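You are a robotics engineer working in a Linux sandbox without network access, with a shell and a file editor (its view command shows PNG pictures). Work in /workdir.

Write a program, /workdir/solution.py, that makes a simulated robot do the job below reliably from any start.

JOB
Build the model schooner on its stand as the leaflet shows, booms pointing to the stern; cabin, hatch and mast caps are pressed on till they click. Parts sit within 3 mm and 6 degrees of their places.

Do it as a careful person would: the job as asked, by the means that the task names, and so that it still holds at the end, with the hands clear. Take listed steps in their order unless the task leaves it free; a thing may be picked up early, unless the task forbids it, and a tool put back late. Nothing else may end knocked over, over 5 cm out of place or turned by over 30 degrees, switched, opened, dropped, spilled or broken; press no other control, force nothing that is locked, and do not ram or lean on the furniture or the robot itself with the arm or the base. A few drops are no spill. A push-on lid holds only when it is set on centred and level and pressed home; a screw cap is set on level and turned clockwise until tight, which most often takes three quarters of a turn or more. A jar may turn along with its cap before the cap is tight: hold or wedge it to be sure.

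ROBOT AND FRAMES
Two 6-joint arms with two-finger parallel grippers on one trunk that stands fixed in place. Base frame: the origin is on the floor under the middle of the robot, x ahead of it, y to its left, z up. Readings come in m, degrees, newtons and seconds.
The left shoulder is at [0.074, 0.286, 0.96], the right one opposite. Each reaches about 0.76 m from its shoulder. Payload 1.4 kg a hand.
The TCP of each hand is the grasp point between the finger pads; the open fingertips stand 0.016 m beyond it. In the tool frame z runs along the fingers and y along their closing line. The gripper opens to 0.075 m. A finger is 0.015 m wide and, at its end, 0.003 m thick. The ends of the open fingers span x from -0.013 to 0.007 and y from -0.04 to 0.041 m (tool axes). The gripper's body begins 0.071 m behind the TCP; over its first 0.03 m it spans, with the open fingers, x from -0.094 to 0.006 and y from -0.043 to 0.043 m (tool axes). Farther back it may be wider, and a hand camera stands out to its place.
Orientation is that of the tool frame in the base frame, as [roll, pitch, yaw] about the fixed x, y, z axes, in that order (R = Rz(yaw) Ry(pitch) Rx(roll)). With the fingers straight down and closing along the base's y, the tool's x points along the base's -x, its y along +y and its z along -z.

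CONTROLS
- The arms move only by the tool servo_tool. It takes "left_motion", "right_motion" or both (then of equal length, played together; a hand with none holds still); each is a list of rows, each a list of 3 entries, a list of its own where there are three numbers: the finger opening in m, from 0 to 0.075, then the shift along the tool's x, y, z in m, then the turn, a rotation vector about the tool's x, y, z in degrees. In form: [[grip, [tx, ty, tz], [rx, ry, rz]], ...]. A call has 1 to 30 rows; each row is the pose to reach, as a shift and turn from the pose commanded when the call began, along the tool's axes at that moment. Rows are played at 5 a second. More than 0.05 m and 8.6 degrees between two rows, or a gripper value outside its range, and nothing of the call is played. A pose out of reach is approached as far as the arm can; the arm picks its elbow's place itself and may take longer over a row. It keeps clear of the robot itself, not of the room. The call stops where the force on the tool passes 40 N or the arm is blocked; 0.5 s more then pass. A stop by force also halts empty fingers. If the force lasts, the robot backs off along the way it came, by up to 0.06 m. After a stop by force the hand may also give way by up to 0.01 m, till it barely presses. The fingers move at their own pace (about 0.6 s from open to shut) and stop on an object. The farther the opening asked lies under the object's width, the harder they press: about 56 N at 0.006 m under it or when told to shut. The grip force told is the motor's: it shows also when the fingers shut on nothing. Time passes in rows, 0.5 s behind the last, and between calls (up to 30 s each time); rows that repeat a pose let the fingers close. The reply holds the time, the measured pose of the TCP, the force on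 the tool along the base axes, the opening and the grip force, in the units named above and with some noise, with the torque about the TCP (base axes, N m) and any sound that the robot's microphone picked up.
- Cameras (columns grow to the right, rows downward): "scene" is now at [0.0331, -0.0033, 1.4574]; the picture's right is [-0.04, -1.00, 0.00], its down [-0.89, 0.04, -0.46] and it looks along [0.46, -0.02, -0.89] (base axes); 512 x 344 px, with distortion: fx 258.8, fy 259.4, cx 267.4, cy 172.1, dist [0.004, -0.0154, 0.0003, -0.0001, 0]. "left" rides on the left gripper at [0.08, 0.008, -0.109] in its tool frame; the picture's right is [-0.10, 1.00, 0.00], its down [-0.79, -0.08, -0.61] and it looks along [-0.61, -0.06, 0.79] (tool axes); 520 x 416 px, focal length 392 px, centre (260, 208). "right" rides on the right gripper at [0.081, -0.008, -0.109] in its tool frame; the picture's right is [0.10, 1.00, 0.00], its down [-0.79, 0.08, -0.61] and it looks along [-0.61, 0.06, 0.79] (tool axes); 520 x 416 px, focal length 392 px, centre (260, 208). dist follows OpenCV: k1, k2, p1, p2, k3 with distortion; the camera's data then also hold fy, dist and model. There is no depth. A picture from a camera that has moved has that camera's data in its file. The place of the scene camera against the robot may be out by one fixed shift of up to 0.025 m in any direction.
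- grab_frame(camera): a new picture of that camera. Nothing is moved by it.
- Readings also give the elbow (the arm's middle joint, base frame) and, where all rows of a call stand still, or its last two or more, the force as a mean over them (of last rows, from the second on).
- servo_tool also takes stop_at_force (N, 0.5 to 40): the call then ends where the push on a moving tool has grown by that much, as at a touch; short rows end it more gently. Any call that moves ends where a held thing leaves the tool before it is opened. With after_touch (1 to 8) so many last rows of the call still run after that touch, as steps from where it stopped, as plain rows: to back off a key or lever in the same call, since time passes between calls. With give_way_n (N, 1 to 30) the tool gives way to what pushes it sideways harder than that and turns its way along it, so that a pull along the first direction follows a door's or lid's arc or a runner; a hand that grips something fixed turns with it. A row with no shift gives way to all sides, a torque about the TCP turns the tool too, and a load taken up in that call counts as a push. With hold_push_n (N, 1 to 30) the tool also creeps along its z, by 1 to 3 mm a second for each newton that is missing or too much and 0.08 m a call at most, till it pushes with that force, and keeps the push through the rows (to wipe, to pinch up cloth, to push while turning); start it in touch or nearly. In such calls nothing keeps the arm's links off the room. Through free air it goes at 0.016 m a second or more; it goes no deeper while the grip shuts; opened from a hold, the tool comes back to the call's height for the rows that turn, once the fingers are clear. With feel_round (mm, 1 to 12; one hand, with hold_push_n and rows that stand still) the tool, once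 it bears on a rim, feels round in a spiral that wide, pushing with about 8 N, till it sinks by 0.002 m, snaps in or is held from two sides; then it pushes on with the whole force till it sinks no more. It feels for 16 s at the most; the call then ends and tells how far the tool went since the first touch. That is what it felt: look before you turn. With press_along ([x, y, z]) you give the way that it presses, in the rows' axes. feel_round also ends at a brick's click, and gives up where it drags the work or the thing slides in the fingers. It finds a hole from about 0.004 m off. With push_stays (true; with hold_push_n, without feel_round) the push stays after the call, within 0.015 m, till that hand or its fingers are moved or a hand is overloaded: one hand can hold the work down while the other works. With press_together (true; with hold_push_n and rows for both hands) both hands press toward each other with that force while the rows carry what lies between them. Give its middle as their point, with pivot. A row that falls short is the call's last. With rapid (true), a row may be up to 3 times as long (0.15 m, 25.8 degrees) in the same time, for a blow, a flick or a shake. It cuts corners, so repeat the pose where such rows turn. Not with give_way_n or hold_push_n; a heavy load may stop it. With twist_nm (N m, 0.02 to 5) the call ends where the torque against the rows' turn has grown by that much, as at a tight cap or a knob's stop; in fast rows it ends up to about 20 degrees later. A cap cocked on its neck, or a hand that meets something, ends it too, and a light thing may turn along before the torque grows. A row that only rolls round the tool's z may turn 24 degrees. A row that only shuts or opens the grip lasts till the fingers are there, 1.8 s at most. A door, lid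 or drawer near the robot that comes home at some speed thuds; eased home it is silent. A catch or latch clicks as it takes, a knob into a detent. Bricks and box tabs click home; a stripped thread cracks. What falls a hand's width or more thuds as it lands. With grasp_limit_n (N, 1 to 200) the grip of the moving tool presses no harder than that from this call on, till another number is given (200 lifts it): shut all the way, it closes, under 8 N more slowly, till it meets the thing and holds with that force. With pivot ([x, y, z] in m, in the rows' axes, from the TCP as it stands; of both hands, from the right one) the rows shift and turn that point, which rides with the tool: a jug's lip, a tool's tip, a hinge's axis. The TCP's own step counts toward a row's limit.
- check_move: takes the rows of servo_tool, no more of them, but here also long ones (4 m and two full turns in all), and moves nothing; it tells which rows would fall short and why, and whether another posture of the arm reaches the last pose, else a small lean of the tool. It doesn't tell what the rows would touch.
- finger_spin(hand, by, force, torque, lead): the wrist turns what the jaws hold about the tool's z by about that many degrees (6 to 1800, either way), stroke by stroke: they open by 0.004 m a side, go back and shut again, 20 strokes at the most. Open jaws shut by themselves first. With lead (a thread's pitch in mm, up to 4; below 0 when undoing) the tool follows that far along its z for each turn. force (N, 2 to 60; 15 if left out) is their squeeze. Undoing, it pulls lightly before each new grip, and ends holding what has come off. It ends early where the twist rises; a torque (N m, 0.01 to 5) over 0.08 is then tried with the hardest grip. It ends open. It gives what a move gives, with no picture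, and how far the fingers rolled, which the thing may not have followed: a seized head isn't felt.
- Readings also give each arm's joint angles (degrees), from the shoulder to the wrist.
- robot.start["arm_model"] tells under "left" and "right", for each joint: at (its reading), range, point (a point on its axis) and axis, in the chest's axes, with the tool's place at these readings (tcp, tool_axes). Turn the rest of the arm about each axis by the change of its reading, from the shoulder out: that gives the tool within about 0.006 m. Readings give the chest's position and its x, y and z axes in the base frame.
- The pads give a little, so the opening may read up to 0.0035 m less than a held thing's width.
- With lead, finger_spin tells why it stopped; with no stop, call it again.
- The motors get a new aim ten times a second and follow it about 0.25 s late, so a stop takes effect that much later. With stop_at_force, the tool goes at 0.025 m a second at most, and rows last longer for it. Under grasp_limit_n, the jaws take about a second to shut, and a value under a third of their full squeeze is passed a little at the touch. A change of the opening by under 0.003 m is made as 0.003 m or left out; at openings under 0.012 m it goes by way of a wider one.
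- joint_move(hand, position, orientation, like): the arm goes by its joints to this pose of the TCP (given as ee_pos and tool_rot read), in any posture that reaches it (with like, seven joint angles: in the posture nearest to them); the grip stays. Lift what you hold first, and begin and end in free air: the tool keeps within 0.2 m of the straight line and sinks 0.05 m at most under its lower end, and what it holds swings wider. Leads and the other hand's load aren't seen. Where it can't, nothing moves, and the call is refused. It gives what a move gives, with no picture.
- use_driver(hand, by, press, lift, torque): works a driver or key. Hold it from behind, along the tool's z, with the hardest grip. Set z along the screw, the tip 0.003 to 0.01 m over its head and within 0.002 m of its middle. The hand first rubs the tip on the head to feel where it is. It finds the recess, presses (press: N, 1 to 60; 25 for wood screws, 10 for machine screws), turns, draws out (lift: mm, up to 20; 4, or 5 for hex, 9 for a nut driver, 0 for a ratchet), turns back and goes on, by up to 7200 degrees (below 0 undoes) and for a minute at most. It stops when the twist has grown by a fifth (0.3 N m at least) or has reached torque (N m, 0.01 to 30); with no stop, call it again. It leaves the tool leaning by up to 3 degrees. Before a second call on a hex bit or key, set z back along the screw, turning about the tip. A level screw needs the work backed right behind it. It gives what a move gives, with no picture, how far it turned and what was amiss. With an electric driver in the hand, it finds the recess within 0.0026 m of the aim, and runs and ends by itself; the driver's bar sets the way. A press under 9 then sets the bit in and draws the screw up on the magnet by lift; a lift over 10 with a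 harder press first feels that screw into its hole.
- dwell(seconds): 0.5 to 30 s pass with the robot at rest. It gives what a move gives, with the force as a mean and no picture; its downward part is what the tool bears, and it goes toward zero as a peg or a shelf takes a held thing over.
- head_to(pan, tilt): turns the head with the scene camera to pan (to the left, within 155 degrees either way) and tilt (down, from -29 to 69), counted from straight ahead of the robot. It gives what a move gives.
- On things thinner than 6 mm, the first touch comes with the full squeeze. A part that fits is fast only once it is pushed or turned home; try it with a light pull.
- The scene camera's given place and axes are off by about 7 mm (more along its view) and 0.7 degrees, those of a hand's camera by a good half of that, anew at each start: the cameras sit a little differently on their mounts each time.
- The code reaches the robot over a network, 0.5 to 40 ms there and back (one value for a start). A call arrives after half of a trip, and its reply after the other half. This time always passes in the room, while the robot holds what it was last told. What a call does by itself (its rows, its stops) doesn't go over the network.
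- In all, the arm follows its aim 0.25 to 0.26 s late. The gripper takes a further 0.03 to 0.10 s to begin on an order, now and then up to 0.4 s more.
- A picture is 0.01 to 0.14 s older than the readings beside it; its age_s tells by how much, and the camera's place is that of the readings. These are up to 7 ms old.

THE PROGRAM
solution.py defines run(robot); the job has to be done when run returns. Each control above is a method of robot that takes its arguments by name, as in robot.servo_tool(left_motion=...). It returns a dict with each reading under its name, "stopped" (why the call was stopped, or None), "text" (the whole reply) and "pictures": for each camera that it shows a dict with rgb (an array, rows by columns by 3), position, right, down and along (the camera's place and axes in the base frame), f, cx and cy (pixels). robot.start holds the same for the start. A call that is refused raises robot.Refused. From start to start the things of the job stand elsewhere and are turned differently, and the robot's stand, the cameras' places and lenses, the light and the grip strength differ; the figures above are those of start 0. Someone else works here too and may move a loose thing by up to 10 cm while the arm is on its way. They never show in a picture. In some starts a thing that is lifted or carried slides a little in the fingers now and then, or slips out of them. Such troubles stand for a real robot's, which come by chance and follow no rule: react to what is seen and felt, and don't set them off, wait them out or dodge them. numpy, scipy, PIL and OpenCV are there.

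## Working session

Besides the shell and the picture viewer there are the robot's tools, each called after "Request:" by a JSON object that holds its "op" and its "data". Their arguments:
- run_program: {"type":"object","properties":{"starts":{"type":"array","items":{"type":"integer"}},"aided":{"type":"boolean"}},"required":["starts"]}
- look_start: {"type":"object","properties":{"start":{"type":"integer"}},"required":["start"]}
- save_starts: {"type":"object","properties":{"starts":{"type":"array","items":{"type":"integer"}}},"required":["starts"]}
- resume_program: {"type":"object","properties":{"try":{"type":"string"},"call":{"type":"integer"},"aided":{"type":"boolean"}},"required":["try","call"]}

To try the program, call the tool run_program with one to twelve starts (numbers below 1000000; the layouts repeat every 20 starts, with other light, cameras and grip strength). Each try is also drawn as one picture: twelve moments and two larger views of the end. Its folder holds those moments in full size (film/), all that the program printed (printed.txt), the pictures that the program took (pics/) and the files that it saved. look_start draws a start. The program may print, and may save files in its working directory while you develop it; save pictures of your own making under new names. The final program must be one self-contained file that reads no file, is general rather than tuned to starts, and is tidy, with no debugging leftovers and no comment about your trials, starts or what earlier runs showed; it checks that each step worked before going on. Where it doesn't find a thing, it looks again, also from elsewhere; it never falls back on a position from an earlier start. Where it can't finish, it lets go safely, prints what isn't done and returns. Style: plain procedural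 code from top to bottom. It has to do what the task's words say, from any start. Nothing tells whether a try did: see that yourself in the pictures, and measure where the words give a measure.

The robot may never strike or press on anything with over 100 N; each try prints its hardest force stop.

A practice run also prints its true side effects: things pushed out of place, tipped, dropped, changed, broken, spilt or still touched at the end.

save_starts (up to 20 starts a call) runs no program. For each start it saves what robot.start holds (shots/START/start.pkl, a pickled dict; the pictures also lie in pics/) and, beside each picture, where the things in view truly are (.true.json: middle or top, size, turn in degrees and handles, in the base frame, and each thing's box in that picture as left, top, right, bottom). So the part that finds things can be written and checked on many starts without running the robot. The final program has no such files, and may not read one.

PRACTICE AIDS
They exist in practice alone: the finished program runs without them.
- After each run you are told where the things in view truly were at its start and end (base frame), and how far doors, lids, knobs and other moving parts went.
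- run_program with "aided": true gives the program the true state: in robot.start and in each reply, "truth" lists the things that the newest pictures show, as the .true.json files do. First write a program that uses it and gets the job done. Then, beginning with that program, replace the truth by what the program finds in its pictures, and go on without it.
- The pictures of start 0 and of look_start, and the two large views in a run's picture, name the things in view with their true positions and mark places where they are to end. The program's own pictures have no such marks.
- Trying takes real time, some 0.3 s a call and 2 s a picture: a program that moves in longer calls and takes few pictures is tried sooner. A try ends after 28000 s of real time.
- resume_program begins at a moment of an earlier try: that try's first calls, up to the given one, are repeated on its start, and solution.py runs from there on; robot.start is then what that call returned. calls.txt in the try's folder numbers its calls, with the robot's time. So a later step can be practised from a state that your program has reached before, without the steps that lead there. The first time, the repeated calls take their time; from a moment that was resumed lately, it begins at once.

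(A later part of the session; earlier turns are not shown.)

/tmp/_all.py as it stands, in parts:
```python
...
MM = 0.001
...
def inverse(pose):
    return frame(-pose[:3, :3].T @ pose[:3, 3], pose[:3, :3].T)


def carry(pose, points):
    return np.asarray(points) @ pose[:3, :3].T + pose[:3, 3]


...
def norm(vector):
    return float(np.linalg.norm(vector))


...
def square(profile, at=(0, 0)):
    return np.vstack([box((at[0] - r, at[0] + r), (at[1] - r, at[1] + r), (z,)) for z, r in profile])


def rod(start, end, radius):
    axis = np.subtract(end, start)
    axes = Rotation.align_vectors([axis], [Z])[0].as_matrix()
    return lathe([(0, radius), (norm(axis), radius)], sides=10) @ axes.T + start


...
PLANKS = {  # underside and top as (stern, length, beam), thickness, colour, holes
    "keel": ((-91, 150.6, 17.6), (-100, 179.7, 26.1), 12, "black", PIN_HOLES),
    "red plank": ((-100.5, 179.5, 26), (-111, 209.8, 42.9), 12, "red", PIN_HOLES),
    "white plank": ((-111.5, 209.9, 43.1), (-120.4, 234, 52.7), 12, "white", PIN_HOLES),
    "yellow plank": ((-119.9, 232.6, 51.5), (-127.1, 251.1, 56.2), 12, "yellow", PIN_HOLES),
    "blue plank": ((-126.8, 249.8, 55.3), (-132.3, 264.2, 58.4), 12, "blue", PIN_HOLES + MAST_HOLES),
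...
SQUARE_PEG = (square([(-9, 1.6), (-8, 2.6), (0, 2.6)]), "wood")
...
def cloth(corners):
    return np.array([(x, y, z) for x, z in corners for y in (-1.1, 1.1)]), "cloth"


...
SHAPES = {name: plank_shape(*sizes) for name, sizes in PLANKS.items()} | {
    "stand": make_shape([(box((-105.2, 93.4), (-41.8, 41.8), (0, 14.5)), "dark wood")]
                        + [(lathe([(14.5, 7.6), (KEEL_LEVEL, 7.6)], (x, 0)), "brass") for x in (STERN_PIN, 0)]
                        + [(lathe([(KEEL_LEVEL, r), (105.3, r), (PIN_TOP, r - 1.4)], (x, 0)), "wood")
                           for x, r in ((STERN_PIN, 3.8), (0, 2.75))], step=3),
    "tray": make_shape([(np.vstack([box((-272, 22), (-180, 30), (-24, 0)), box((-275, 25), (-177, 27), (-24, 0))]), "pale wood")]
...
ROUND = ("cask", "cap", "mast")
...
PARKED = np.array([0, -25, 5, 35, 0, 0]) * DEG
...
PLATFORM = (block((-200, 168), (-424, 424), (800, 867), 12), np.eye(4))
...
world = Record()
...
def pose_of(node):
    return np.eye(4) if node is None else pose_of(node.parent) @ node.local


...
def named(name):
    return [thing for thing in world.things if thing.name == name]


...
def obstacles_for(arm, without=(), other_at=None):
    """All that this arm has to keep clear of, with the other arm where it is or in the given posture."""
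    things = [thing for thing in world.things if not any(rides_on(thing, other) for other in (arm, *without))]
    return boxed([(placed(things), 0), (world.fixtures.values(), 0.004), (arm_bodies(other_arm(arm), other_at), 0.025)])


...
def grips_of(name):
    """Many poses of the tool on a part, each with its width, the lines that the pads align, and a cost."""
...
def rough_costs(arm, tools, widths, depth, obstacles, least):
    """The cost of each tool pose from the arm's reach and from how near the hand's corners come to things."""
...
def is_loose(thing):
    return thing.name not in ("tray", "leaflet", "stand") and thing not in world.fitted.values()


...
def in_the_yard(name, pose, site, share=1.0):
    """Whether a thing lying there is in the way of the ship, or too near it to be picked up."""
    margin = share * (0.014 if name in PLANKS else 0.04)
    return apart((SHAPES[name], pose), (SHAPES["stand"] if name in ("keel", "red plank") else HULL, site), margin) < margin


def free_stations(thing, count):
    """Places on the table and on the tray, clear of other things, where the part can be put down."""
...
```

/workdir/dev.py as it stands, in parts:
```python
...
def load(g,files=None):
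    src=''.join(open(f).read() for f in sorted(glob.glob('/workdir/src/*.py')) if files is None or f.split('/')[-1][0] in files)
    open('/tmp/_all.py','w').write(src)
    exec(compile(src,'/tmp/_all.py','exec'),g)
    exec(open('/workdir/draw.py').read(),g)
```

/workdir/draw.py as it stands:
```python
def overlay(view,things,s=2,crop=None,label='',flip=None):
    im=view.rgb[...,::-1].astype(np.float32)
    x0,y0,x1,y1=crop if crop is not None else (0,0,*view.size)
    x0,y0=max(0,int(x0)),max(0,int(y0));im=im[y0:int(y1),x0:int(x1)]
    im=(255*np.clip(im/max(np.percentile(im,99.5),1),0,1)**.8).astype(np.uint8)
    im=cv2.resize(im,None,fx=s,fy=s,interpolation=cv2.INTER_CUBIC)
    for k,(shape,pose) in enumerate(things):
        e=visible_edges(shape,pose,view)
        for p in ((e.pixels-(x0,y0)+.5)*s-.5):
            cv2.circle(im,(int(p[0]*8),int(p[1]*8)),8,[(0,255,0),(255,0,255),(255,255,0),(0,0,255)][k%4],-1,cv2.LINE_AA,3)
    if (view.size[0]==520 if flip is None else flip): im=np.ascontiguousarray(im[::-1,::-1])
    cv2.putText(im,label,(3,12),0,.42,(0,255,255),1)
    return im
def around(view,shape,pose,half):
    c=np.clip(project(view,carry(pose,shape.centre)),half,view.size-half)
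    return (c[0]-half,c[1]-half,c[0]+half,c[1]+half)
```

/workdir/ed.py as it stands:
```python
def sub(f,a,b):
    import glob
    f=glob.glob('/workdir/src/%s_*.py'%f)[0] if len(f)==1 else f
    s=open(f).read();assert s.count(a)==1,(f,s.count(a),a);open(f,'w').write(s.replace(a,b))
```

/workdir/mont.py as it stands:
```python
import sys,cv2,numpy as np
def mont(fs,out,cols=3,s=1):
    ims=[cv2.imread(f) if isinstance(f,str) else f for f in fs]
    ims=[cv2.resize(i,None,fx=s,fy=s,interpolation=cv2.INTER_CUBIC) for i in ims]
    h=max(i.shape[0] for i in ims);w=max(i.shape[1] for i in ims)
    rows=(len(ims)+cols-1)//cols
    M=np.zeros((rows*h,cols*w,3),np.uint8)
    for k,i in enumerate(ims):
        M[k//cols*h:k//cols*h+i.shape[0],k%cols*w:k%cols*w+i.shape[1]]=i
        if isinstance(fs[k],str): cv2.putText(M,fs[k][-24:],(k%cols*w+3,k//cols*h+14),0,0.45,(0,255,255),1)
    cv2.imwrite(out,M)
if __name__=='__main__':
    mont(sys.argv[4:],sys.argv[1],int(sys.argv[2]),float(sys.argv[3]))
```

```bash
cd /workdir; export OMP_NUM_THREADS=1 OPENBLAS_NUM_THREADS=1; cp -r src src_v3; cat dev.py; python - <<'E'
from ed import sub
sub('b','''[(square([(0, 5.4), (25, 5.4)]), "wood"), SQUARE_PEG, cloth([(-23.3, 24.9), (59, 24.9), (-29.3, 112)]),
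                       (rod((-24, 0, 23.2), (59.5, 0, 23.2), 1.2), "wood")]''','''[(square([(0, 5.3), (25, 5.3)]), "wood"), SQUARE_PEG, cloth([(-27.9, 24.9), (54.5, 24.9), (-33.6, 112)]),
                       (rod((-28.3, 0, 23.2), (55.1, 0, 23.2), 1.2), "wood")]''')
sub('h','(Y, 2.2, (-4, 0, 52), (20, 0, 18), 0.5)','(Y, 2.2, (-8, 0, 52), (20, 0, 18), 0.5)')
sub('i','* (thing.name not in PLANKS)\n    lean','* (thing.name not in (*PLANKS, *ROUND))\n    lean')
E
cat > st.py <<'E'
"""load a saved world: from st import *; W('016_start166','keel')"""
import pickle,glob,time,sys,numpy as np
np.set_printoptions(precision=1,suppress=True,linewidth=200)
exec(compile(''.join(open(f).read() for f in sorted(glob.glob('/workdir/src/*.py'))),'all','exec'),globals())
def log(*a): print(*a)
class _U(pickle.Unpickler):
    def persistent_load(s,k): return Record if k=='Record' else None if k=='robot' else PLATFORM if k=='PLATFORM' else SHAPES[k]
def W(run,seat=None):
    f=run if seat is None else sorted(glob.glob('/workdir/runs/%s/state_%s_*.pkl'%(run,seat)))[0]
    vars(world).clear();vars(world).update(_U(open(f,'rb')).load())
def rpy(P): return np.r_[P[:3,3]*1000,Rotation.from_matrix(P[:3,:3]).as_euler('xyz',degrees=True)]
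E
cat > t71.py <<'E'
from st import *
for r in (166,178,161,173,171):
    W('016_start%d'%r,'keel');s=named('stand')[0];print(r,rpy(pose_of(s)),rpy(world.site),[t.name for t in world.things if is_loose(t) and in_the_yard(t.name,pose_of(t),world.site,.7)])
    g=grips_of('stand')
    for a in world.arms.values():
        o=obstacles_for(a,[s],PARKED);c=[np.isfinite(rough_costs(a,P@g.poses,g.widths,0,o,MM)) for P in(pose_of(s),world.site)];print(a.name,c[0].sum(),c[1].sum(),(c[0]&c[1]).sum())
    print('free',len(free_stations(s,24)))
for r in (166,170,175):
    W('016_start%d'%r,'keel');print(pose_of(named('helm')[0])[:3].round(2))
E
python t71.py; grep "inspect helm" runs/016_start{166,170,175}/printed.txt | cut -c1-170
```

```text
import pickle,glob,sys,time
import numpy as np
np.set_printoptions(precision=3, suppress=True, linewidth=200)
def load(g,files=None):
    src=''.join(open(f).read() for f in sorted(glob.glob('/workdir/src/*.py')) if files is None or f.split('/')[-1][0] in files)
    open('/tmp/_all.py','w').write(src)
    exec(compile(src,'/tmp/_all.py','exec'),g)
    exec(open('/workdir/draw.py').read(),g)
166 [577.4 -87.4 740.2   0.    0.1  48.6] [ 397.1   65.9  740.     0.     0.  -104. ] ['red plank', 'helm']
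left 167 1912 0
right 328 1431 0
free 2
178 [534.5   8.3 740.1   0.    0.   79.4] [436.   -2.3 740.    0.    0.  -93.7] ['red plank']
left 678 1581 3
right 363 1533 0
free 0
161 [540.5 -86.5 740.1   0.    0.   79. ] [418.2   6.2 740.    0.    0.  -93.2] ['blue plank']
left 325 1507 0
right 1254 1822 442
free 1
173 [ 487.5 -141.1  740.4   -0.     0.   -86.3] [437.6   5.5 740.    0.    0.  -84.3] ['red plank', 'cask']
left 153 1565 150
right 1760 1655 1369
free 0
171 [ 513.9  297.2  740.1   -0.    -0.  -162.5] [ 513.9  297.2  740.     0.     0.  -162.5] []
left 1784 1780 1780
right 16 15 14
free 0
[[-0.   0.7 -0.7  0.4]
 [-0.  -0.7 -0.7  0. ]
 [-1.  -0.   0.   0.8]]
[[ 0.   0.6 -0.8  0.4]
 [-0.  -0.8 -0.6 -0.1]
 [-1.   0.  -0.   0.8]]
[[ 0.   0.5  0.8  0.4]
 [-0.   0.8 -0.5  0. ]
 [-1.   0.   0.   0.8]]
runs/016_start166/printed.txt: 384   inspect helm [431.4  40.3 757.6] #48 #49 helm 0.46/0.70/21 helm 0.34/0.51/9
runs/016_start166/printed.txt: 632   inspect helm [435.1  33.8 747.8] #84 #85 helm 0.31/0.59/9 helm 0.30/0.56/6
runs/016_start166/printed.txt: 646   inspect helm [435.1  33.8 747.8] #86 #87 helm 0.39/0.69/16 helm 0.36/0.60/10
runs/016_start175/printed.txt: 314   inspect helm [369.6  26.2 757.6] #38 #39 helm 0.42/0.69/19 helm 0.32/0.46/5
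runs/016_start175/printed.txt: 502   inspect helm [365.9  27.2 757.6] #64 #65 helm 0.45/0.72/22 helm 0.33/0.47/6
runs/016_start175/printed.txt: 588   inspect helm [348.3  30.2 747.8] #72 #73 helm 0.30/0.42/3 helm 0.30/0.37/0
runs/016_start175/printed.txt: 601   inspect helm [348.3  30.3 747.8] #74 #75 helm 0.28/0.45/2 helm 0.24/0.37/-2
runs/016_start175/printed.txt:1331   inspect helm [342.   28.3 747.8] #212 #213 helm 0.42/0.73/22 helm 0.33/0.57/11
runs/016_start175/printed.txt:2054   inspect helm [ 386.6 -169.8  769.6] #311 #312 helm 0.39/0.69/17 helm 0.28/0.48/5
```

```bash
cd /workdir; export OMP_NUM_THREADS=1 OPENBLAS_NUM_THREADS=1; cat > t72.py <<'E'
import pickle,sys
last=None
for e in pickle.load(open('runs/%s/log.pkl'%sys.argv[1],'rb')):
    for t in (e['reply'].get('truth') if e['call']=='grab_frame' else None) or []:
        if sys.argv[2] in t['name'] and e['pic']<int(sys.argv[3]):
            v=(t['centre'],t['yaw'],t['tilt'],t['foot_top_z'])
            if v!=last: print(e['pic'],*v)
            last=v
E
python t72.py 016_start175 helm 226; python shv.py 2.5 5 016_start175 38:60b 212:60b 213:60b 215:60b 215:60 216:60b 218:60 219:60b 224:60 225:60b
```

```text
1 [0.38, 0.025, 0.759] 91.0 90 [0.752, 0.766]
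59 [0.377, 0.027, 0.759] 79.0 90 [0.752, 0.766]
67 [0.356, 0.029, 0.753] -8.0 54 [0.735, 0.77]
92 [0.35, 0.024, 0.748] 32.0 90 [0.736, 0.76]
216 [0.35, 0.026, 0.761] 31.0 89 [0.75, 0.773]
217 [0.344, -0.178, 0.796] 0.0 13 [0.779, 0.814]
218 [0.343, -0.18, 0.787] -1.0 13 [0.77, 0.805]
219 [0.344, -0.182, 0.779] 0.0 11 [0.762, 0.797]
220 [0.342, -0.181, 0.78] 0.0 12 [0.762, 0.797]
221 [0.343, -0.181, 0.78] 0.0 12 [0.762, 0.797]
222 [0.345, -0.179, 0.78] 0.0 13 [0.762, 0.797]
223 [0.344, -0.178, 0.788] 0.0 23 [0.769, 0.806]
224 [0.342, -0.179, 0.788] 1.0 23 [0.77, 0.806]
225 [0.344, -0.18, 0.779] 1.0 22 [0.761, 0.797]
```

View /workdir/v/a.png

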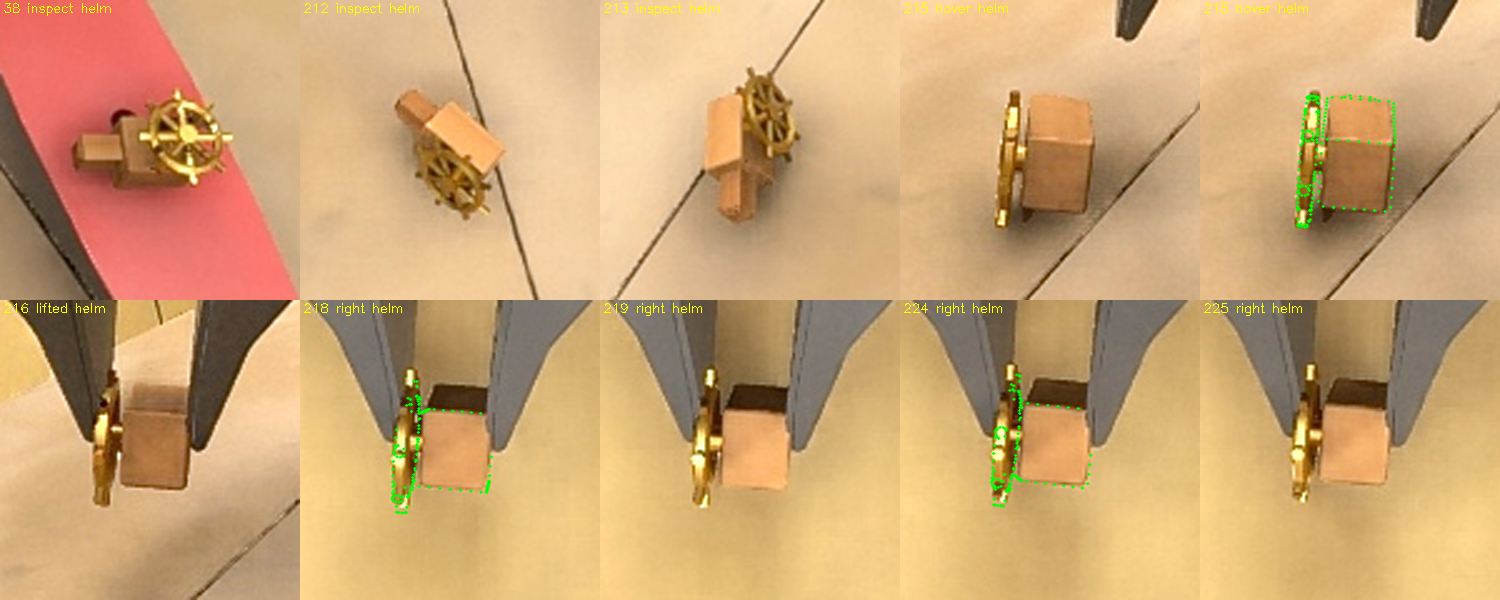

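```bash
cd /workdir; cat > sl.py <<'E'
"""slip events: true or false, from the change of the error"""
import re,glob,sys,numpy as np
num=lambda s:np.array([float(x) for x in re.findall(r'-?\d+\.?\d*',s)])
rows=[]
for f in sorted(glob.glob('runs/%s*/printed.txt'%sys.argv[1])):
    last={};pend=[]
    for l in open(f):
        m=re.match(r'\s*(\d+)\s+slipped (.*?) (-?[\d.]+) ([\d.]+) \[(.*)\]',l)
        if m: pend.append((m[2],float(m[3]),float(m[4]),num(m[5])));continue
        m=re.match(r'\s*(\d+)\s+#(\d+) (lifted|over|left|right|hover) (\S+)\s.*?/(\d+) s.*err \[(.*)\]',l)
        if m:
            e=num(m[6]);k=m[4]
            for n,a,b,d in pend:
                if n.startswith(k) and n not in('jib','stand') and m[3]!='hover' and k in last and (np.linalg.norm(d[:3])>2.5 or np.linalg.norm(d[3:])>6):
                    rows.append('%s #%s %s %s n%s %.2f>%.2f d %s derr %.0f'%(f[14:17],m[2],m[3],n,m[5],a,b,d[[0,2,4]].round().astype(int),np.linalg.norm(e-last[k])))
            last[k]=e
        if '#' in l: pend=[]
print('\n'.join(rows))
E
python sl.py 016 | head -60; grep -h "was stopped" runs/016*/printed.txt | cut -c1-140; sed -n '/^def rate/,/^def shift_scores/p' src/d_vision.py
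```

```text
160 #46 left cask n28 0.78>0.89 d [-2  2 -2] derr 1
160 #292 left mast n48 0.89>0.96 d [ 1 -2  0] derr 3
160 #302 left mast n86 0.90>1.02 d [ 1 -3  0] derr 2
162 #196 left cabin n85 0.66>0.85 d [ 0 -3  6] derr 1
162 #196 left cabin n85 0.66>0.93 d [ 1  3 -7] derr 1
165 #66 over keel n61 0.62>0.79 d [-1  2 -2] derr 5
165 #69 right keel n79 0.66>0.76 d [-1  5 -3] derr 6
165 #73 right keel n76 0.64>0.79 d [-2  4 -3] derr 4
165 #75 right keel n75 0.61>0.70 d [ 3 -5  2] derr 5
165 #285 over mast n102 0.80>0.89 d [ 1 -4  0] derr 8
165 #288 left mast n92 0.83>0.90 d [ 1 -3  0] derr 4
165 #304 left large gaff n129 0.82>0.92 d [-2 -1  0] derr 2
171 #47 right keel n82 0.75>0.87 d [-2 -3  0] derr 4
171 #167 right helm n54 0.60>0.73 d [ 4 -4 16] derr 5
171 #169 right helm n61 0.51>0.64 d [ -2   0 -10] derr 5
171 #186 over mast n96 0.68>0.79 d [ 1 -5  2] derr 5
171 #220 lifted cask n32 0.59>0.80 d [-2  5  6] derr 5
171 #226 right cask n10 0.64>0.80 d [-2  6  5] derr 5
171 #238 right cask n42 0.22>0.70 d [ 5 -8  2] derr 10
171 #240 right cask n71 0.59>0.73 d [-2  4 -1] derr 5
171 #246 right cask n10 0.65>0.82 d [-2  4 -3] derr 0
171 #256 right cask n26 0.59>0.72 d [-2  3 -1] derr 3
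171 #258 right cask n32 0.62>0.75 d [-2  3 -1] derr 2
171 #262 right cask n14 0.60>0.79 d [-2  3 -2] derr 0
171 #292 over large gaff n82 0.81>0.92 d [ 2 -5  2] derr 4
171 #301 right large gaff n118 0.82>0.91 d [ 1 -4  3] derr 3
175 #216 lifted helm n38 0.77>0.91 d [ 2  4 16] derr 2
175 #222 right helm n39 0.76>0.86 d [ 2  0 10] derr 2
175 #235 left helm n65 0.55>0.63 d [ 0 -7  3] derr 9
175 #237 left helm n63 0.29>0.79 d [  3   7 -12] derr 10
175 #239 left helm n64 0.61>0.70 d [ -5  -4 -14] derr 3
175 #239 left helm n64 0.70>0.84 d [ 3  4 13] derr 3
175 #243 left helm n70 0.68>0.79 d [  0  -3 -12] derr 6
175 #243 left helm n70 0.62>0.70 d [ -6   4 -10] derr 6
175 #245 over helm n38 0.64>0.77 d [ 2  2 14] derr 6
175 #263 left helm n59 0.53>0.70 d [-6 -2 -8] derr 7
175 #264 left helm n62 0.69>0.83 d [ 2  2 10] derr 7
175 #266 left helm n62 0.61>0.69 d [-4 -2 -9] derr 1
175 #266 left helm n62 0.65>0.76 d [ 1  4 10] derr 1
175 #268 left helm n60 0.62>0.72 d [-5 -2 -9] derr 2
175 #268 left helm n60 0.64>0.77 d [3 5 7] derr 2
175 #270 left helm n67 0.68>0.78 d [-2  3 -1] derr 1
175 #272 left helm n65 0.71>0.81 d [-2  3  0] derr 1
175 #276 left helm n65 0.68>0.80 d [-2  3  0] derr 3
175 #279 left helm n62 0.54>0.71 d [ -7  -1 -10] derr 7
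175 #280 left helm n67 0.62>0.77 d [ 3  2 10] derr 7
175 #284 left helm n63 0.67>0.75 d [ -4  -1 -12] derr 2
175 #284 left helm n63 0.67>0.77 d [ 3  1 11] derr 2
175 #296 left helm n66 0.55>0.68 d [ -8  -3 -13] derr 2
175 #296 left helm n66 0.64>0.78 d [ 7  4 14] derr 2
175 #298 left helm n66 0.55>0.68 d [ -5  -3 -15] derr 1
175 #298 left helm n66 0.70>0.82 d [ 4  3 14] derr 1
175 #300 left helm n67 0.56>0.68 d [ -5  -4 -11] derr 3
175 #300 left helm n67 0.66>0.85 d [ 2  6 17] derr 3
175 #346 lifted cask n21 0.82>0.99 d [-1  0 -6] derr 3
175 #347 over cask n18 0.74>0.94 d [ 4 -2  8] derr 7
175 #364 left mast n73 0.87>0.94 d [ 1 -3  0] derr 2
176 #69 right keel n58 0.96>1.10 d [ 3 -1  0] derr 4
176 #224 lifted helm n51 0.59>0.68 d [ 4 -7 -1] derr 8
Trouble: the left arm was stopped: stopped in row 4 (left hand): the held thing left the tool; the commanded pose is now the measured one
Trouble: the left arm was stopped: stopped in row 6 (left hand): the held thing left the tool; the commanded pose is now the measured one
Trouble: the left arm was stopped: stopped in row 5 (left hand): the held thing left the tool; the commanded pose is now the measured one
Trouble: the left arm was stopped: stopped in row 5 (left hand): the held thing left the tool; the commanded pose is now the measured one
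Trouble: the right arm was stopped: stopped in row 12 (right hand): the held thing left the tool; the commanded pose is now the measured one
def rate(fit, shape, view):
    """Gives a fit a score for how well its edges and colours suit the view, and a merit for how much of it they explain."""
    pixels, colours = visible_skin(shape, fit.pose, view)
    coloured = sum(colour_share(pixels_at(view.image, pixels[colours == colour][None]), colour).sum() for colour in set(colours))
    fit.score = fit.support * fit.count / (fit.count + 4) + 0.4 * coloured / max(len(pixels), 1)
    fit.merit = (fit.support - 0.25) * fit.count + 0.3 * (coloured - 0.4 * len(pixels))
    return fit
```

```bash
cd /workdir; cat src/g_find.py; grep -n "helm" runs/016_start162/printed.txt | cut -c1-130 | sed -n '2,14p'
```

```text
# ---------------------------------------------------------------- finding things

BIG = ("stand", "red plank", "blue plank", "yellow plank", "tray", "deck", "keel", "leaflet", "white plank")
FLAT = (*PLANKS, "tray", "stand")
FACING = ("tray", "leaflet")
LOOK_ALIKES = ("cask", "helm", "cap")
AREA = np.array([(0.14, -0.72), (0.96, 0.72)])


def plan_view(eye, pitch):
    """A view from this place straight down on the whole table, with that much of it to a pixel."""
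    view = Record(pose=frame(eye, np.diag([1, -1, -1])), focal=(eye[2] - TABLE) / pitch, blockers=[], pitch=pitch,
                  centre=np.array([eye[0] - AREA[0, 0], AREA[1, 1] - eye[1]]) / pitch, size=(np.ptp(AREA, axis=0) / pitch).astype(int))
    view.places = on_level(view, np.dstack(np.meshgrid(*map(np.arange, view.size))), TABLE)
    return view


MAP = plan_view(Z * 1000, 2 * MM)


def paint(image, view, points, value):
    """Fills the outline of these points in an image of the view."""
    points = points[(points - view.pose[:3, 3]) @ view.pose[:3, 2] > 0.015]
    if len(points):
        cv2.fillConvexPoly(image, cv2.convexHull(project(view, points).round().astype(np.int32)), value)
    return image


def flat_tops():
    """The corners and the colour of each known top that a part may lie on, the lowest first."""
    tops = [(carry(pose_of(thing), thing.shape.solids[0].points), thing.shape.solids[0].colour) for thing in world.things if thing.name in FLAT]
    return sorted(tops, key=lambda top: top[0][:, 2].max())


def ground_map():
    heights = np.full(MAP.size[::-1], TABLE, np.float32)
    for corners, _ in flat_tops():
        paint(heights, MAP, corners, corners[:, 2].max())
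    return np.dstack([MAP.places[..., :2], heights])


def coverage(view, places):
    """How well a hand's view shows each of these places, from 0 to 1."""
    free = np.ones(view.size[::-1], np.float32)
    free[[0, -1]] = free[:, [0, -1]] = 0
    for shape, pose in view.blockers:
        for solid in shape.solids[any(shape is SHAPES[name] for name in FLAT):]:
            paint(free, view, carry(pose, solid.points if shape.solids[1:] else shape.cloud), 0)
    rays = view.pose[:3, 3] - places
    distance = np.linalg.norm(rays, axis=-1)
    return (pixels_at(cv2.erode(free, np.ones((7, 7))), project(view, places))
            * np.clip((0.7 - distance) / 0.35, 0, 1) * np.clip((rays[..., 2] / distance - 0.35) / 0.35, 0, 1))


def colour_heat(views, name):
    """For each cell of the map, how much a spot of the part's colours stands out there in these views."""
    shape = SHAPES[name]
    colours = np.array([solid.colour for solid in shape.solids])[shape.skin[:, 6].astype(int)]
    colours = [colour for colour in set(colours) if np.mean(colours == colour) > 0.15]
    places = ground_map() + Z * (0.04 if name == "large gaff" else 0.009)
    under = [(cv2.dilate(paint(np.zeros(MAP.size[::-1]), MAP, corners, 3), np.ones((9, 9))), colour) for corners, colour in flat_tops()]
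    total, ground, weight = np.zeros((3, *MAP.size[::-1]), np.float32)
    for view in views:
        shown = coverage(view, places)
        cells = shown > 0
        pixels = pixels_at(view.image, project(view, places))[cells]
        own = sum(likeness(pixels, colour) for colour in colours)
        rest = likeness(pixels, "table") + likeness(pixels, "pale wood")
        for mask, colour in under:
            rest[mask[cells] > 0] += 3 * likeness(pixels[mask[cells] > 0], colour)
        total[cells] += shown[cells] * own / (own + rest + 0.02)
        ground[cells] += shown[cells] * rest / (own + rest + 0.02)
        weight += shown
    width = np.sort(np.ptp(shape.corners, axis=0))[1].clip(0, 0.03) / MAP.pitch
    spot, round_it, on_table = (cv2.GaussianBlur(values, (0, 0), blur) / (cv2.GaussianBlur(weight, (0, 0), blur) + 0.3)
                                for values, blur in ((total, 0.3 * width), (total, 1.5 * width), (ground, 12)))
    return (spot - round_it) * np.clip(2 * on_table, 0.3, 1)


def yaws_for(name, count):
    yaws = wrap(np.arange(count) * 2 * np.pi / count)
    return yaws[abs(yaws) < 40 * DEG] if name in FACING else yaws


def outline_heat(view, name):
    """For each cell of the map, how well a big thing that stands there, turned in the best way, goes with the view."""
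    shape, level = SHAPES[name], plan_view(view.pose[:3, 3], 3 * MM)
    pixels = project(view, level.places)
    shown = cv2.erode(np.float32(((pixels > 0) & (pixels < view.size)).all(2)), np.ones((5, 5)))
    image, half = pixels_at(view.image, pixels), int(1.6 * shape.radius / level.pitch) + 2
    for other, pose in view.blockers:
        if other is not SHAPES["tray"] and other is not SHAPES["leaflet"]:
            paint(shown, level, carry(pose, other.solids[0].points), 0)
    field = np.dstack([edge_field(image, 1.2), colour_share(image, shape.solids[0].colour)]) * cv2.erode(shown, np.ones((4, 4)))[..., None]
    field = np.pad(field, ((half, half), (half, half), (0, 0)))
    place = on_level(level, np.argwhere(shown).mean(0)[::-1], TABLE) if shown.any() else level.places[0, 0]
    wide, heat = Record(**vars(level) | dict(centre=level.centre + 1000, size=level.size + 2000)), 0
    for yaw in yaws_for(name, 90):
        pose, kernel = resting(name, turn(Z * yaw), place), np.zeros((2 * half + 1, 2 * half + 1, 4), np.float32)
        edges, skin = visible_edges(shape, pose, wide), visible_skin(shape, pose, wide)[0]
        (u, v), (x, y) = (np.clip(p - project(wide, place) + half + 0.5, 0, 2 * half).astype(int).T for p in (edges.pixels, skin))
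        a, b = edges.normals.T
        np.add.at(kernel[..., :3], (v, u), ([a * a - 0.3, 2 * a * b, b * b - 0.3] * edges.weights).T / (edges.weights.sum() + 1))
        np.add.at(kernel[..., 3], (y, x), 0.2 / max(len(skin), 1))
        heat = np.maximum(heat, cv2.matchTemplate(field, kernel, cv2.TM_CCORR))
    return pixels_at(heat, project(level, MAP.places))


def peaks_in(heat, count, apart):
    """The places of the highest peaks of a map."""
    places = []
    while len(places) < count and heat.max() > 0.04:
        places.append(MAP.places[tuple(peak_of(heat)[::-1])])
        cv2.circle(heat, peak_of(heat), int(apart / MAP.pitch), 0, -1)
    return places


def grounds_near(place, name):
    """The levels that a part may rest on at this place."""
    u, v = project(MAP, place).astype(int)
    return [TABLE] if name in BIG else np.unique(ground_map()[max(v - 4, 0):v + 5, max(u - 4, 0):u + 5, 2].round(3))


def likely_poses(view, name, place, within):
    """The resting poses near a place whose edges and colours go best with the view."""
    shape, bare, found = SHAPES[name], Record(**vars(view) | dict(blockers=[])), []
    scale = view.focal / norm(view.pose[:3, 3] - place)
    reach, blur = int(within * scale) + 2, max(1.2, shape.radius * scale / 45)
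    squares = windows(edge_field(view.image, blur), reach)
    shares = {colour: windows(colour_share(view.image, colour) - 0.4, reach) for colour in {solid.colour for solid in shape.solids}}
    for rest, ground in itertools.product(rests_of(name), grounds_near(place, name)):
        count = 1 if name in ROUND and abs(rest[2, 2]) > 0.999 else int(np.clip(2 * shape.radius * scale / blur, 24, 72))
        merits, poses = [], []
        for yaw in yaws_for(name, count):
            pose = resting(name, turn(Z * yaw) @ rest, np.array([*place[:2], ground]))
            edges, (pixels, colours) = visible_edges(shape, pose, bare), visible_skin(shape, pose, bare)
            skip, middle = 1 + len(pixels) // 50, carry(pose, shape.centre)
            (u, v), colours = pixels[::skip].round().astype(int).T, colours[::skip]
            scores = edge_scores(squares, edges) - 0.12 * edges.weights.sum() + 0.2 * skip * sum(
                shares[colour][v[colours == colour], u[colours == colour]].sum((0, 1)) for colour in set(colours))
            merits.append(scores.max())
            poses.append(shifted(pose, on_level(view, project(view, middle) + peak_of(scores) - reach, middle[2]) - middle))
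        tops = np.flatnonzero((merits >= np.roll(merits, 1)) & (merits >= np.roll(merits, -1)))
        found += [(merits[k], poses[k]) for k in sorted(tops, key=merits.__getitem__)[-2:]]
    return [pose for _, pose in sorted(found, key=lambda each: -each[0])[:8]]


def sunk_by(points, things):
    """How deep these points are in the things or in the table."""
    return -min([points[:, 2].min() - TABLE] + [clearance(shape, carry(inverse(pose), points)).min() for shape, pose in placed(things)])


def is_taken(name, pose):
    """Whether a known thing is in this place already."""
    core = carry(pose, (SHAPES[name].skin[:, :3] + SHAPES[name].centre) / 2)
    return sunk_by(core, [thing for thing in world.things if name in BIG or thing.name not in FLAT]) > MM


def sightings(view, name, place, within):
    """Fits of a thing of this name near a place, the best first."""
    shape, doubt = SHAPES[name], spread((3, 3, 1 + 9 * (view.camera is world.head)), (0.7, 0.7, 6))
    fits = [rate(fit_shape(shape, pose, view, doubt, (3, 2, 2)), shape, view) for pose in likely_poses(view, name, place, within)]
    return sorted(fits, key=lambda fit: -fit.merit)


def candidates(views, name, wanted):
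    """Fits of what looks most like a thing of this name in the wanted cells of the map, the best first."""
    fits, shape, radius = [], SHAPES[name], SHAPES[name].radius
    for view in views:
        view.blockers = view.robot + placed(world.things)
    if name in BIG:
        for view in views:
            for place in peaks_in(outline_heat(view, name) * wanted, 3, 0.04):
                fits += sightings(view, name, place, 0.012)[:1]
    else:
        for place in peaks_in(colour_heat(views, name) * wanted, 6, np.clip(1.3 * radius, 0.015, 0.03)):
            shown = {view: coverage(view, place[None, None] + Z * 0.02).item() for view in views}
            seen = [fit for view in sorted(views, key=shown.get)[-2:] if shown[view] > 0.3 * max(shown.values())
                    for fit in sightings(view, name, place, 0.008 + 0.5 * radius)[:1]]
            if seen:
                fits.append(max(seen, key=lambda fit: fit.merit))
                fits[-1].score = np.mean([fit.score for fit in seen]) - 0.1 * (len(seen) < 2)
    for place in tray_stations(name):
        seen = [rate(fit_shape(shape, pose_of(place), view, spread(1.5, 2), (3, 2, 2)), shape, view) for view in views]
        fits += sorted((fit for fit in seen if fit.count > 20 and fit.score > 0.7), key=lambda fit: fit.score)[-1:]
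    return sorted((fit for fit in fits if fit.score > 0.45 and not is_taken(name, fit.pose)), key=lambda fit: -fit.score)


def joint_fit(name, pose, views, leaning):
    """The pose near this one that suits all the views; a leaning thing may be tilted and raised."""
    shape, slack = SHAPES[name], spread(0.5, 0.5)
    doubt, guess = spread((3, 3, 4 if leaning else 0.5), (12, 12, 8) if leaning else (1.5, 1.5, 8)), pose
    for reaches in ((5, 3), (3, 2)):
        parts = [evidence(fit_shape(shape, pose, view, doubt, reaches), pose, slack) for view in views]
        information = np.linalg.inv(doubt) + sum(part[0] for part in parts)
        pose = nudged(pose, np.linalg.solve(information, sum(part[1] for part in parts) + np.linalg.solve(doubt, step_between(pose, guess))))
    fits = [rate(fit_shape(shape, pose, view, slack, (2,)), shape, view) for view in views]
    support, score, merit, count = np.mean([(fit.support, fit.score, fit.merit, fit.count) for fit in fits], 0)
    unlikely = 0.04 * leaning + 25 * max(0, sunk_by(carry(pose, shape.cloud), world.things) - 1.2 * MM) * (not socket_at(name, pose))
    return Record(name=name, pose=pose, doubt=np.linalg.inv(information) + slack, support=support, score=score, merit=merit - unlikely * count)


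def inspect(name, pose):
    """Looks closely, from two sides, at what seems to be a thing in this pose, and takes note of what it is."""
    probe, views = Record(shape=SHAPES[name], local=pose, parent=None), []
    middle = middle_of(probe)
    for _ in range(2):
        arm = go_to_see([probe], middle, 0.18 + 1.2 * probe.shape.radius, [view.pose[:3, 3] for view in views], placed([probe]))
        views += [look(arm)] if arm else []
    names = [other for other in (LOOK_ALIKES if name in LOOK_ALIKES else [name]) if is_missing(other)]
    fits = [joint_fit(other, fit.pose, views, leaning) for other in names for view in views
            for fit in sightings(view, other, middle, 0.015)[:5] for leaning in (False, True)[:1 + (other not in FACING + ("stand",))]]
    fits += [joint_fit(name, pose, views, False)] if views and socket_at(name, pose) else []
    fits = sorted((fit for fit in fits if not is_taken(fit.name, fit.pose)), key=lambda fit: -fit.merit)
    say_fits(name, pose, fits, views)  #D
    if fits and fits[0].score > 0.6 and fits[0].support > 0.33:
        back = inverse(views[-1].pose)
        thing = add_thing(fits[0].name, back @ fits[0].pose, both(back[:3, :3]) @ fits[0].doubt @ both(back[:3, :3]).T, views[-1].camera)
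        attach(thing, None)
        thing.socket, thing.confirmed = socket_at(thing.name, pose_of(thing)), True


def socket_at(name, pose):
    return next((place for place in tray_stations(name) if norm(pose_of(place)[:3, 3] - pose[:3, 3]) < 0.004 and pose[2, 2] > 0.95), None)


def is_missing(name):
    return len(named(name)) < 1 + (name in ROUND)


def survey(wanted, most):
    """Pictures from the hands that together show the wanted cells of the map."""
    places, need, views = ground_map()[::12, ::12], wanted[::12, ::12].astype(float), []
    for arm in world.arms.values():
        reachable = np.linalg.norm(places - arm.parent.local[:3, 3], axis=2) < 0.8
        own, postures = need * reachable * (places[..., 1] * SIDE[arm.name] > -0.08), []
        while not load_of(arm) and len(postures) < most and own.sum() > 0.08 * wanted[::12, ::12].sum() / most + 1:
            targets = world.random.choice(places.reshape(-1, 3), 30, p=own.ravel() / own.sum())
            options = [q for target in targets for q in itertools.islice(view_postures(arm, target, 0.37, 40, 40), 2)]
            posture = first_free(arm, sorted(options, key=lambda q: -(coverage(view_from(arm, q), places) * own).sum()))
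            if posture is None:
                break
            left = 1 - 0.8 * coverage(view_from(arm, posture), places)
            own, need, postures = own * left, need * left, postures + [posture]
        while postures:
            arm.opening = OPEN
            travel(arm, postures.pop(span(np.array(postures), arm.q).argmin()))
            views.append(look(arm))
            say("survey", None, views[-1])  #D
    return views


def cells_near(things, distance):
    """The cells of the map within that distance of the area that these things span."""
    inside = paint(np.zeros(MAP.size[::-1], np.uint8), MAP, np.vstack([carry(pose, shape.corners) for shape, pose in placed(things)]), 1)
    return cv2.distanceTransform(1 - inside, cv2.DIST_L2, 5) * MAP.pitch <= distance


def find(names, views, wanted):
    """Finds the missing things of these names among what the views show of the wanted cells."""
    for name in names:
        for fit in candidates(views, name, wanted) if views and is_missing(name) else ():
            if is_missing(name) and not is_taken(name, fit.pose):
                inspect(name, fit.pose)


46: 322 THINGS missing [] off ('stand', array([ 4, -3,  0])) ('red pl', array([ 5, -4,  0])) ('blue p', array([ 4, -3,  0])) ('yel
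189: 641   #99 over white  0.40/0.77/63 s1 stand unseen n11 bad mast mast helm jib small  large  err [ 4 -6  0]
197: 662   #103 left white  0.62/0.94/65 s15 stand unseen n11 bad mast jib helm mast small  large  err [ 3 -5 -1]
201: 667   #105 left white  0.65/0.96/65 s11 stand 0.63/0.82/13 s4 n12 bad mast mast helm jib small  large  err [ 2 -5  0]
206: 674   #107 left white  0.62/0.93/64 s11 stand 0.57/0.75/16 s1 n12 bad mast mast helm jib large  small  err [ 2 -4  1]
212: 686   #109 left white  0.66/0.97/65 s5 stand 0.60/0.78/17 s1 n12 bad mast mast jib small  helm large  err [ 3 -4 -1]
220: 714   #110 confirm mast BAD 0.10/0.13/149 s6 n7 bad helm err [-4 -7  1]
221: 720   #111 confirm mast BAD 0.08/0.22/98 s2 n10 bad helm err [-4 -7  1]
222: 725   #112 confirm helm BAD 0.01/0.01/70 s0 n4
223: 728   #113 confirm helm BAD 0.01/0.01/70 s0 n4
226: 755   inspect helm [ 583.3 -347.4  772.5] #116 #117 helm 0.32/0.22/0 helm 0.00/0.00/0
227: 769   inspect helm [ 565.4 -293.7  771.7] #118 #119 helm 0.18/0.36/-4 helm 0.17/0.36/-6
235: 832   inspect helm [ 568.9 -283.5  771.8] #127 #128 helm 0.23/0.51/5 helm 0.23/0.47/2
```

```bash
cd /workdir; export OMP_NUM_THREADS=1 OPENBLAS_NUM_THREADS=1; python t72.py 016_start162 helm 400; sed -n '178,219p' runs/016_start162/printed.txt | grep -v "run in\|seen\|grip miss" | cut -c1-125; python shv.py 0.8 4 016_start162 103 110 112 128
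```

```text
1 [0.607, -0.261, 0.747] -97.0 90 [0.74, 0.754]
111 [0.602, -0.269, 0.747] -124.0 90 [0.74, 0.754]
 615   #94 check red pl 0.65/0.67/124 s1 stand 0.83/1.07/90 s0 n4 err [ 3 -1  0]
 615   #95 check red pl 0.70/1.03/64 s3 stand 0.76/1.00/151 s2 n11 err [ 3 -2  0]
 615   seat red plank [-0.2  0.1 -0.  -0.  -0.  -0. ] true [ 3.  -1.4  0.4] yaw 0 tilt 0
 615 FITTED red plank
 615 white plank left legs 1 value 4.5 width 52.7 tilt 44 to [492.3   2.3 791.6]
 615   hard way 0.005 112
 628   #96 hover white  0.84/1.16/66 s10 n1 err [ 3 -3  0]
 630   #97 hover white  0.82/1.15/67 s4 n1 err [ 3 -3  0]
 635   width 50.0 of 52.7 moved [ 0.4 -0.7 -0.3]
 636   #98 lifted white  0.35/0.67/64 s6 n1 err [4 1 1]
 651   #100 right white  0.52/0.64/115 s6 stand 0.80/1.07/124 s1 n5 err [ 3 -5 -1]
 656   #101 right white  0.46/0.68/77 s4 stand 0.82/1.07/110 s1 n7 err [ 2 -5 -1]
 662   #102 right white  0.45/0.67/79 s4 stand 0.81/1.04/110 s1 n7 err [ 3 -5 -1]
 667   #104 right white  0.41/0.61/81 s1 stand 0.82/1.05/110 s1 n7 err [ 2 -5  0]
 667   #105 left white  0.65/0.96/65 s11 stand 0.63/0.82/13 s4 n12 bad mast mast helm jib small  large  err [ 2 -5  0]
 672   peck 0 0 [ 1.9  0.5 -0.4  1.9  0.3 -1.1]
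 674   peck 0 2.5 [ 1.5  0.6 -1.   1.5  0.8 -1.7]
 674   #106 right white  0.49/0.67/78 s14 stand 0.83/1.06/105 s1 n7 err [ 2 -4  1]
 674   #107 left white  0.62/0.93/64 s11 stand 0.57/0.75/16 s1 n12 bad mast mast helm jib large  small  err [ 2 -4  1]
 684   peck 1 0 [-0.3  0.4 -0.4 -0.3  0.2 -0.7]
 686   peck 1 2.5 [ -1.9   0.3 -11.1  -1.9  -0.3 -10.4]
 686   #108 right white  0.46/0.65/78 s4 stand 0.83/1.01/89 s1 n7 err [ 3 -4 -1]
 686   #109 left white  0.66/0.97/65 s5 stand 0.60/0.78/17 s1 n12 bad mast mast jib small  helm large  err [ 3 -4 -1]
 691   down 0 [ 4.2  1.3 31.2  4.2  1.5 28.9]
 693   down 0 [ 3.1  2.7 28.3  3.1  2.6 26. ]
 696   down 1 [ 1.5  2.8 25.7  1.5  2.7 24.5]
 699   down 2 [ 1.   2.9 23.7  1.   2.5 22.6]
Trouble: the white plank sticks on its way down
 699 TROUBLE 
```

View /workdir/v/a.png

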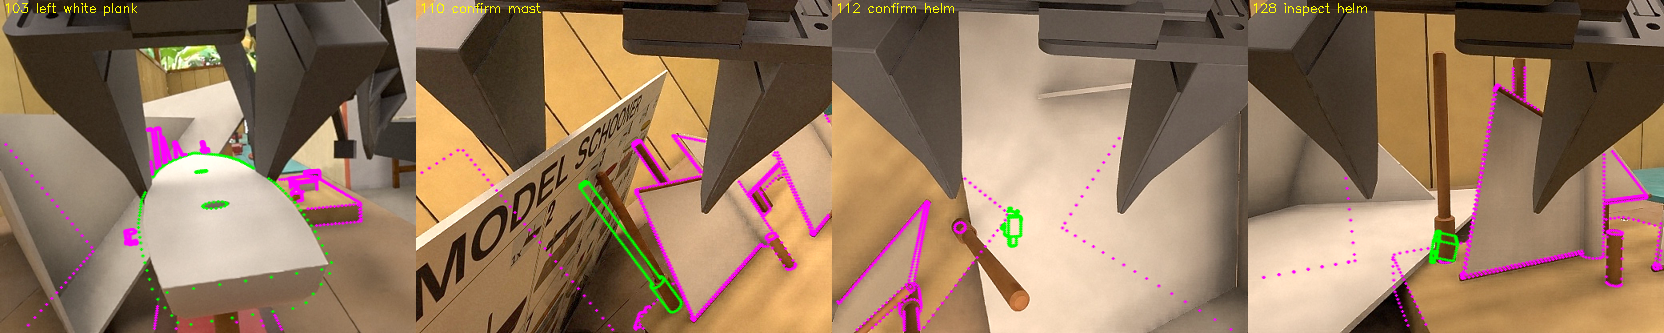

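```bash
cd /workdir; export OMP_NUM_THREADS=1 OPENBLAS_NUM_THREADS=1; python t72.py 016_start162 leaflet 400 | head -5; cat > t73.py <<'E'
from st import *
import cv2
for f in sorted(glob.glob('runs/016*/world.pkl')):
    w=pickle.load(open(f,'rb'));P=[p for n,p,_ in w['things'] if n=='leaflet'];t=[t for t in w['truth'] if 'leaflet' in t['name']]
    if P: print(f[14:17],rpy(P[0]),t and (np.array(t[0]['centre'])*1000,t[0]['yaw'],t[0]['size'],carry(inverse(P[0]),np.array(t[0]['centre']))*1000))
E
python t73.py; python shv.py 0.8 4 016_start162 3 96 98 99 111 113 116 127; ls runs/016_start162/film | head -20
```

```text
160 [654.5 -34.3 740.2   0.    0.    9.7] []
161 [737.2 -66.2 740.2   0.   -0.   -4.2] []
162 [649.6 -21.9 740.2   0.    0.   -0.9] []
164 [747.    0.9 740.2  -0.    0.   -2.6] []
165 [706.  -27.9 740.2  -0.   -0.  -13.2] []
166 [740.6  92.5 740.2  -0.   -0.  -11.6] []
170 [675.  -71.5 740.2   0.    0.    0. ] []
171 [684.3 237.3 740.2  -0.   -0.    7.7] []
173 [733.  -13.3 740.2   0.    0.    6.5] []
175 [703.4 110.1 740.2  -0.    0.   -6.4] []
176 [651.3  -9.4 740.2   0.   -0.   -4. ] []
178 [ 676.3 -174.4  740.2    0.     0.    -4.7] []
00_0s.png
01_74s.png
02_118s.png
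03_289s.png
04_474s.png
05_730s.png
06_1030s.png
07_1416s.png
08_1745s.png
09_2146s.png
10_2510s.png
11_3003s.png
```

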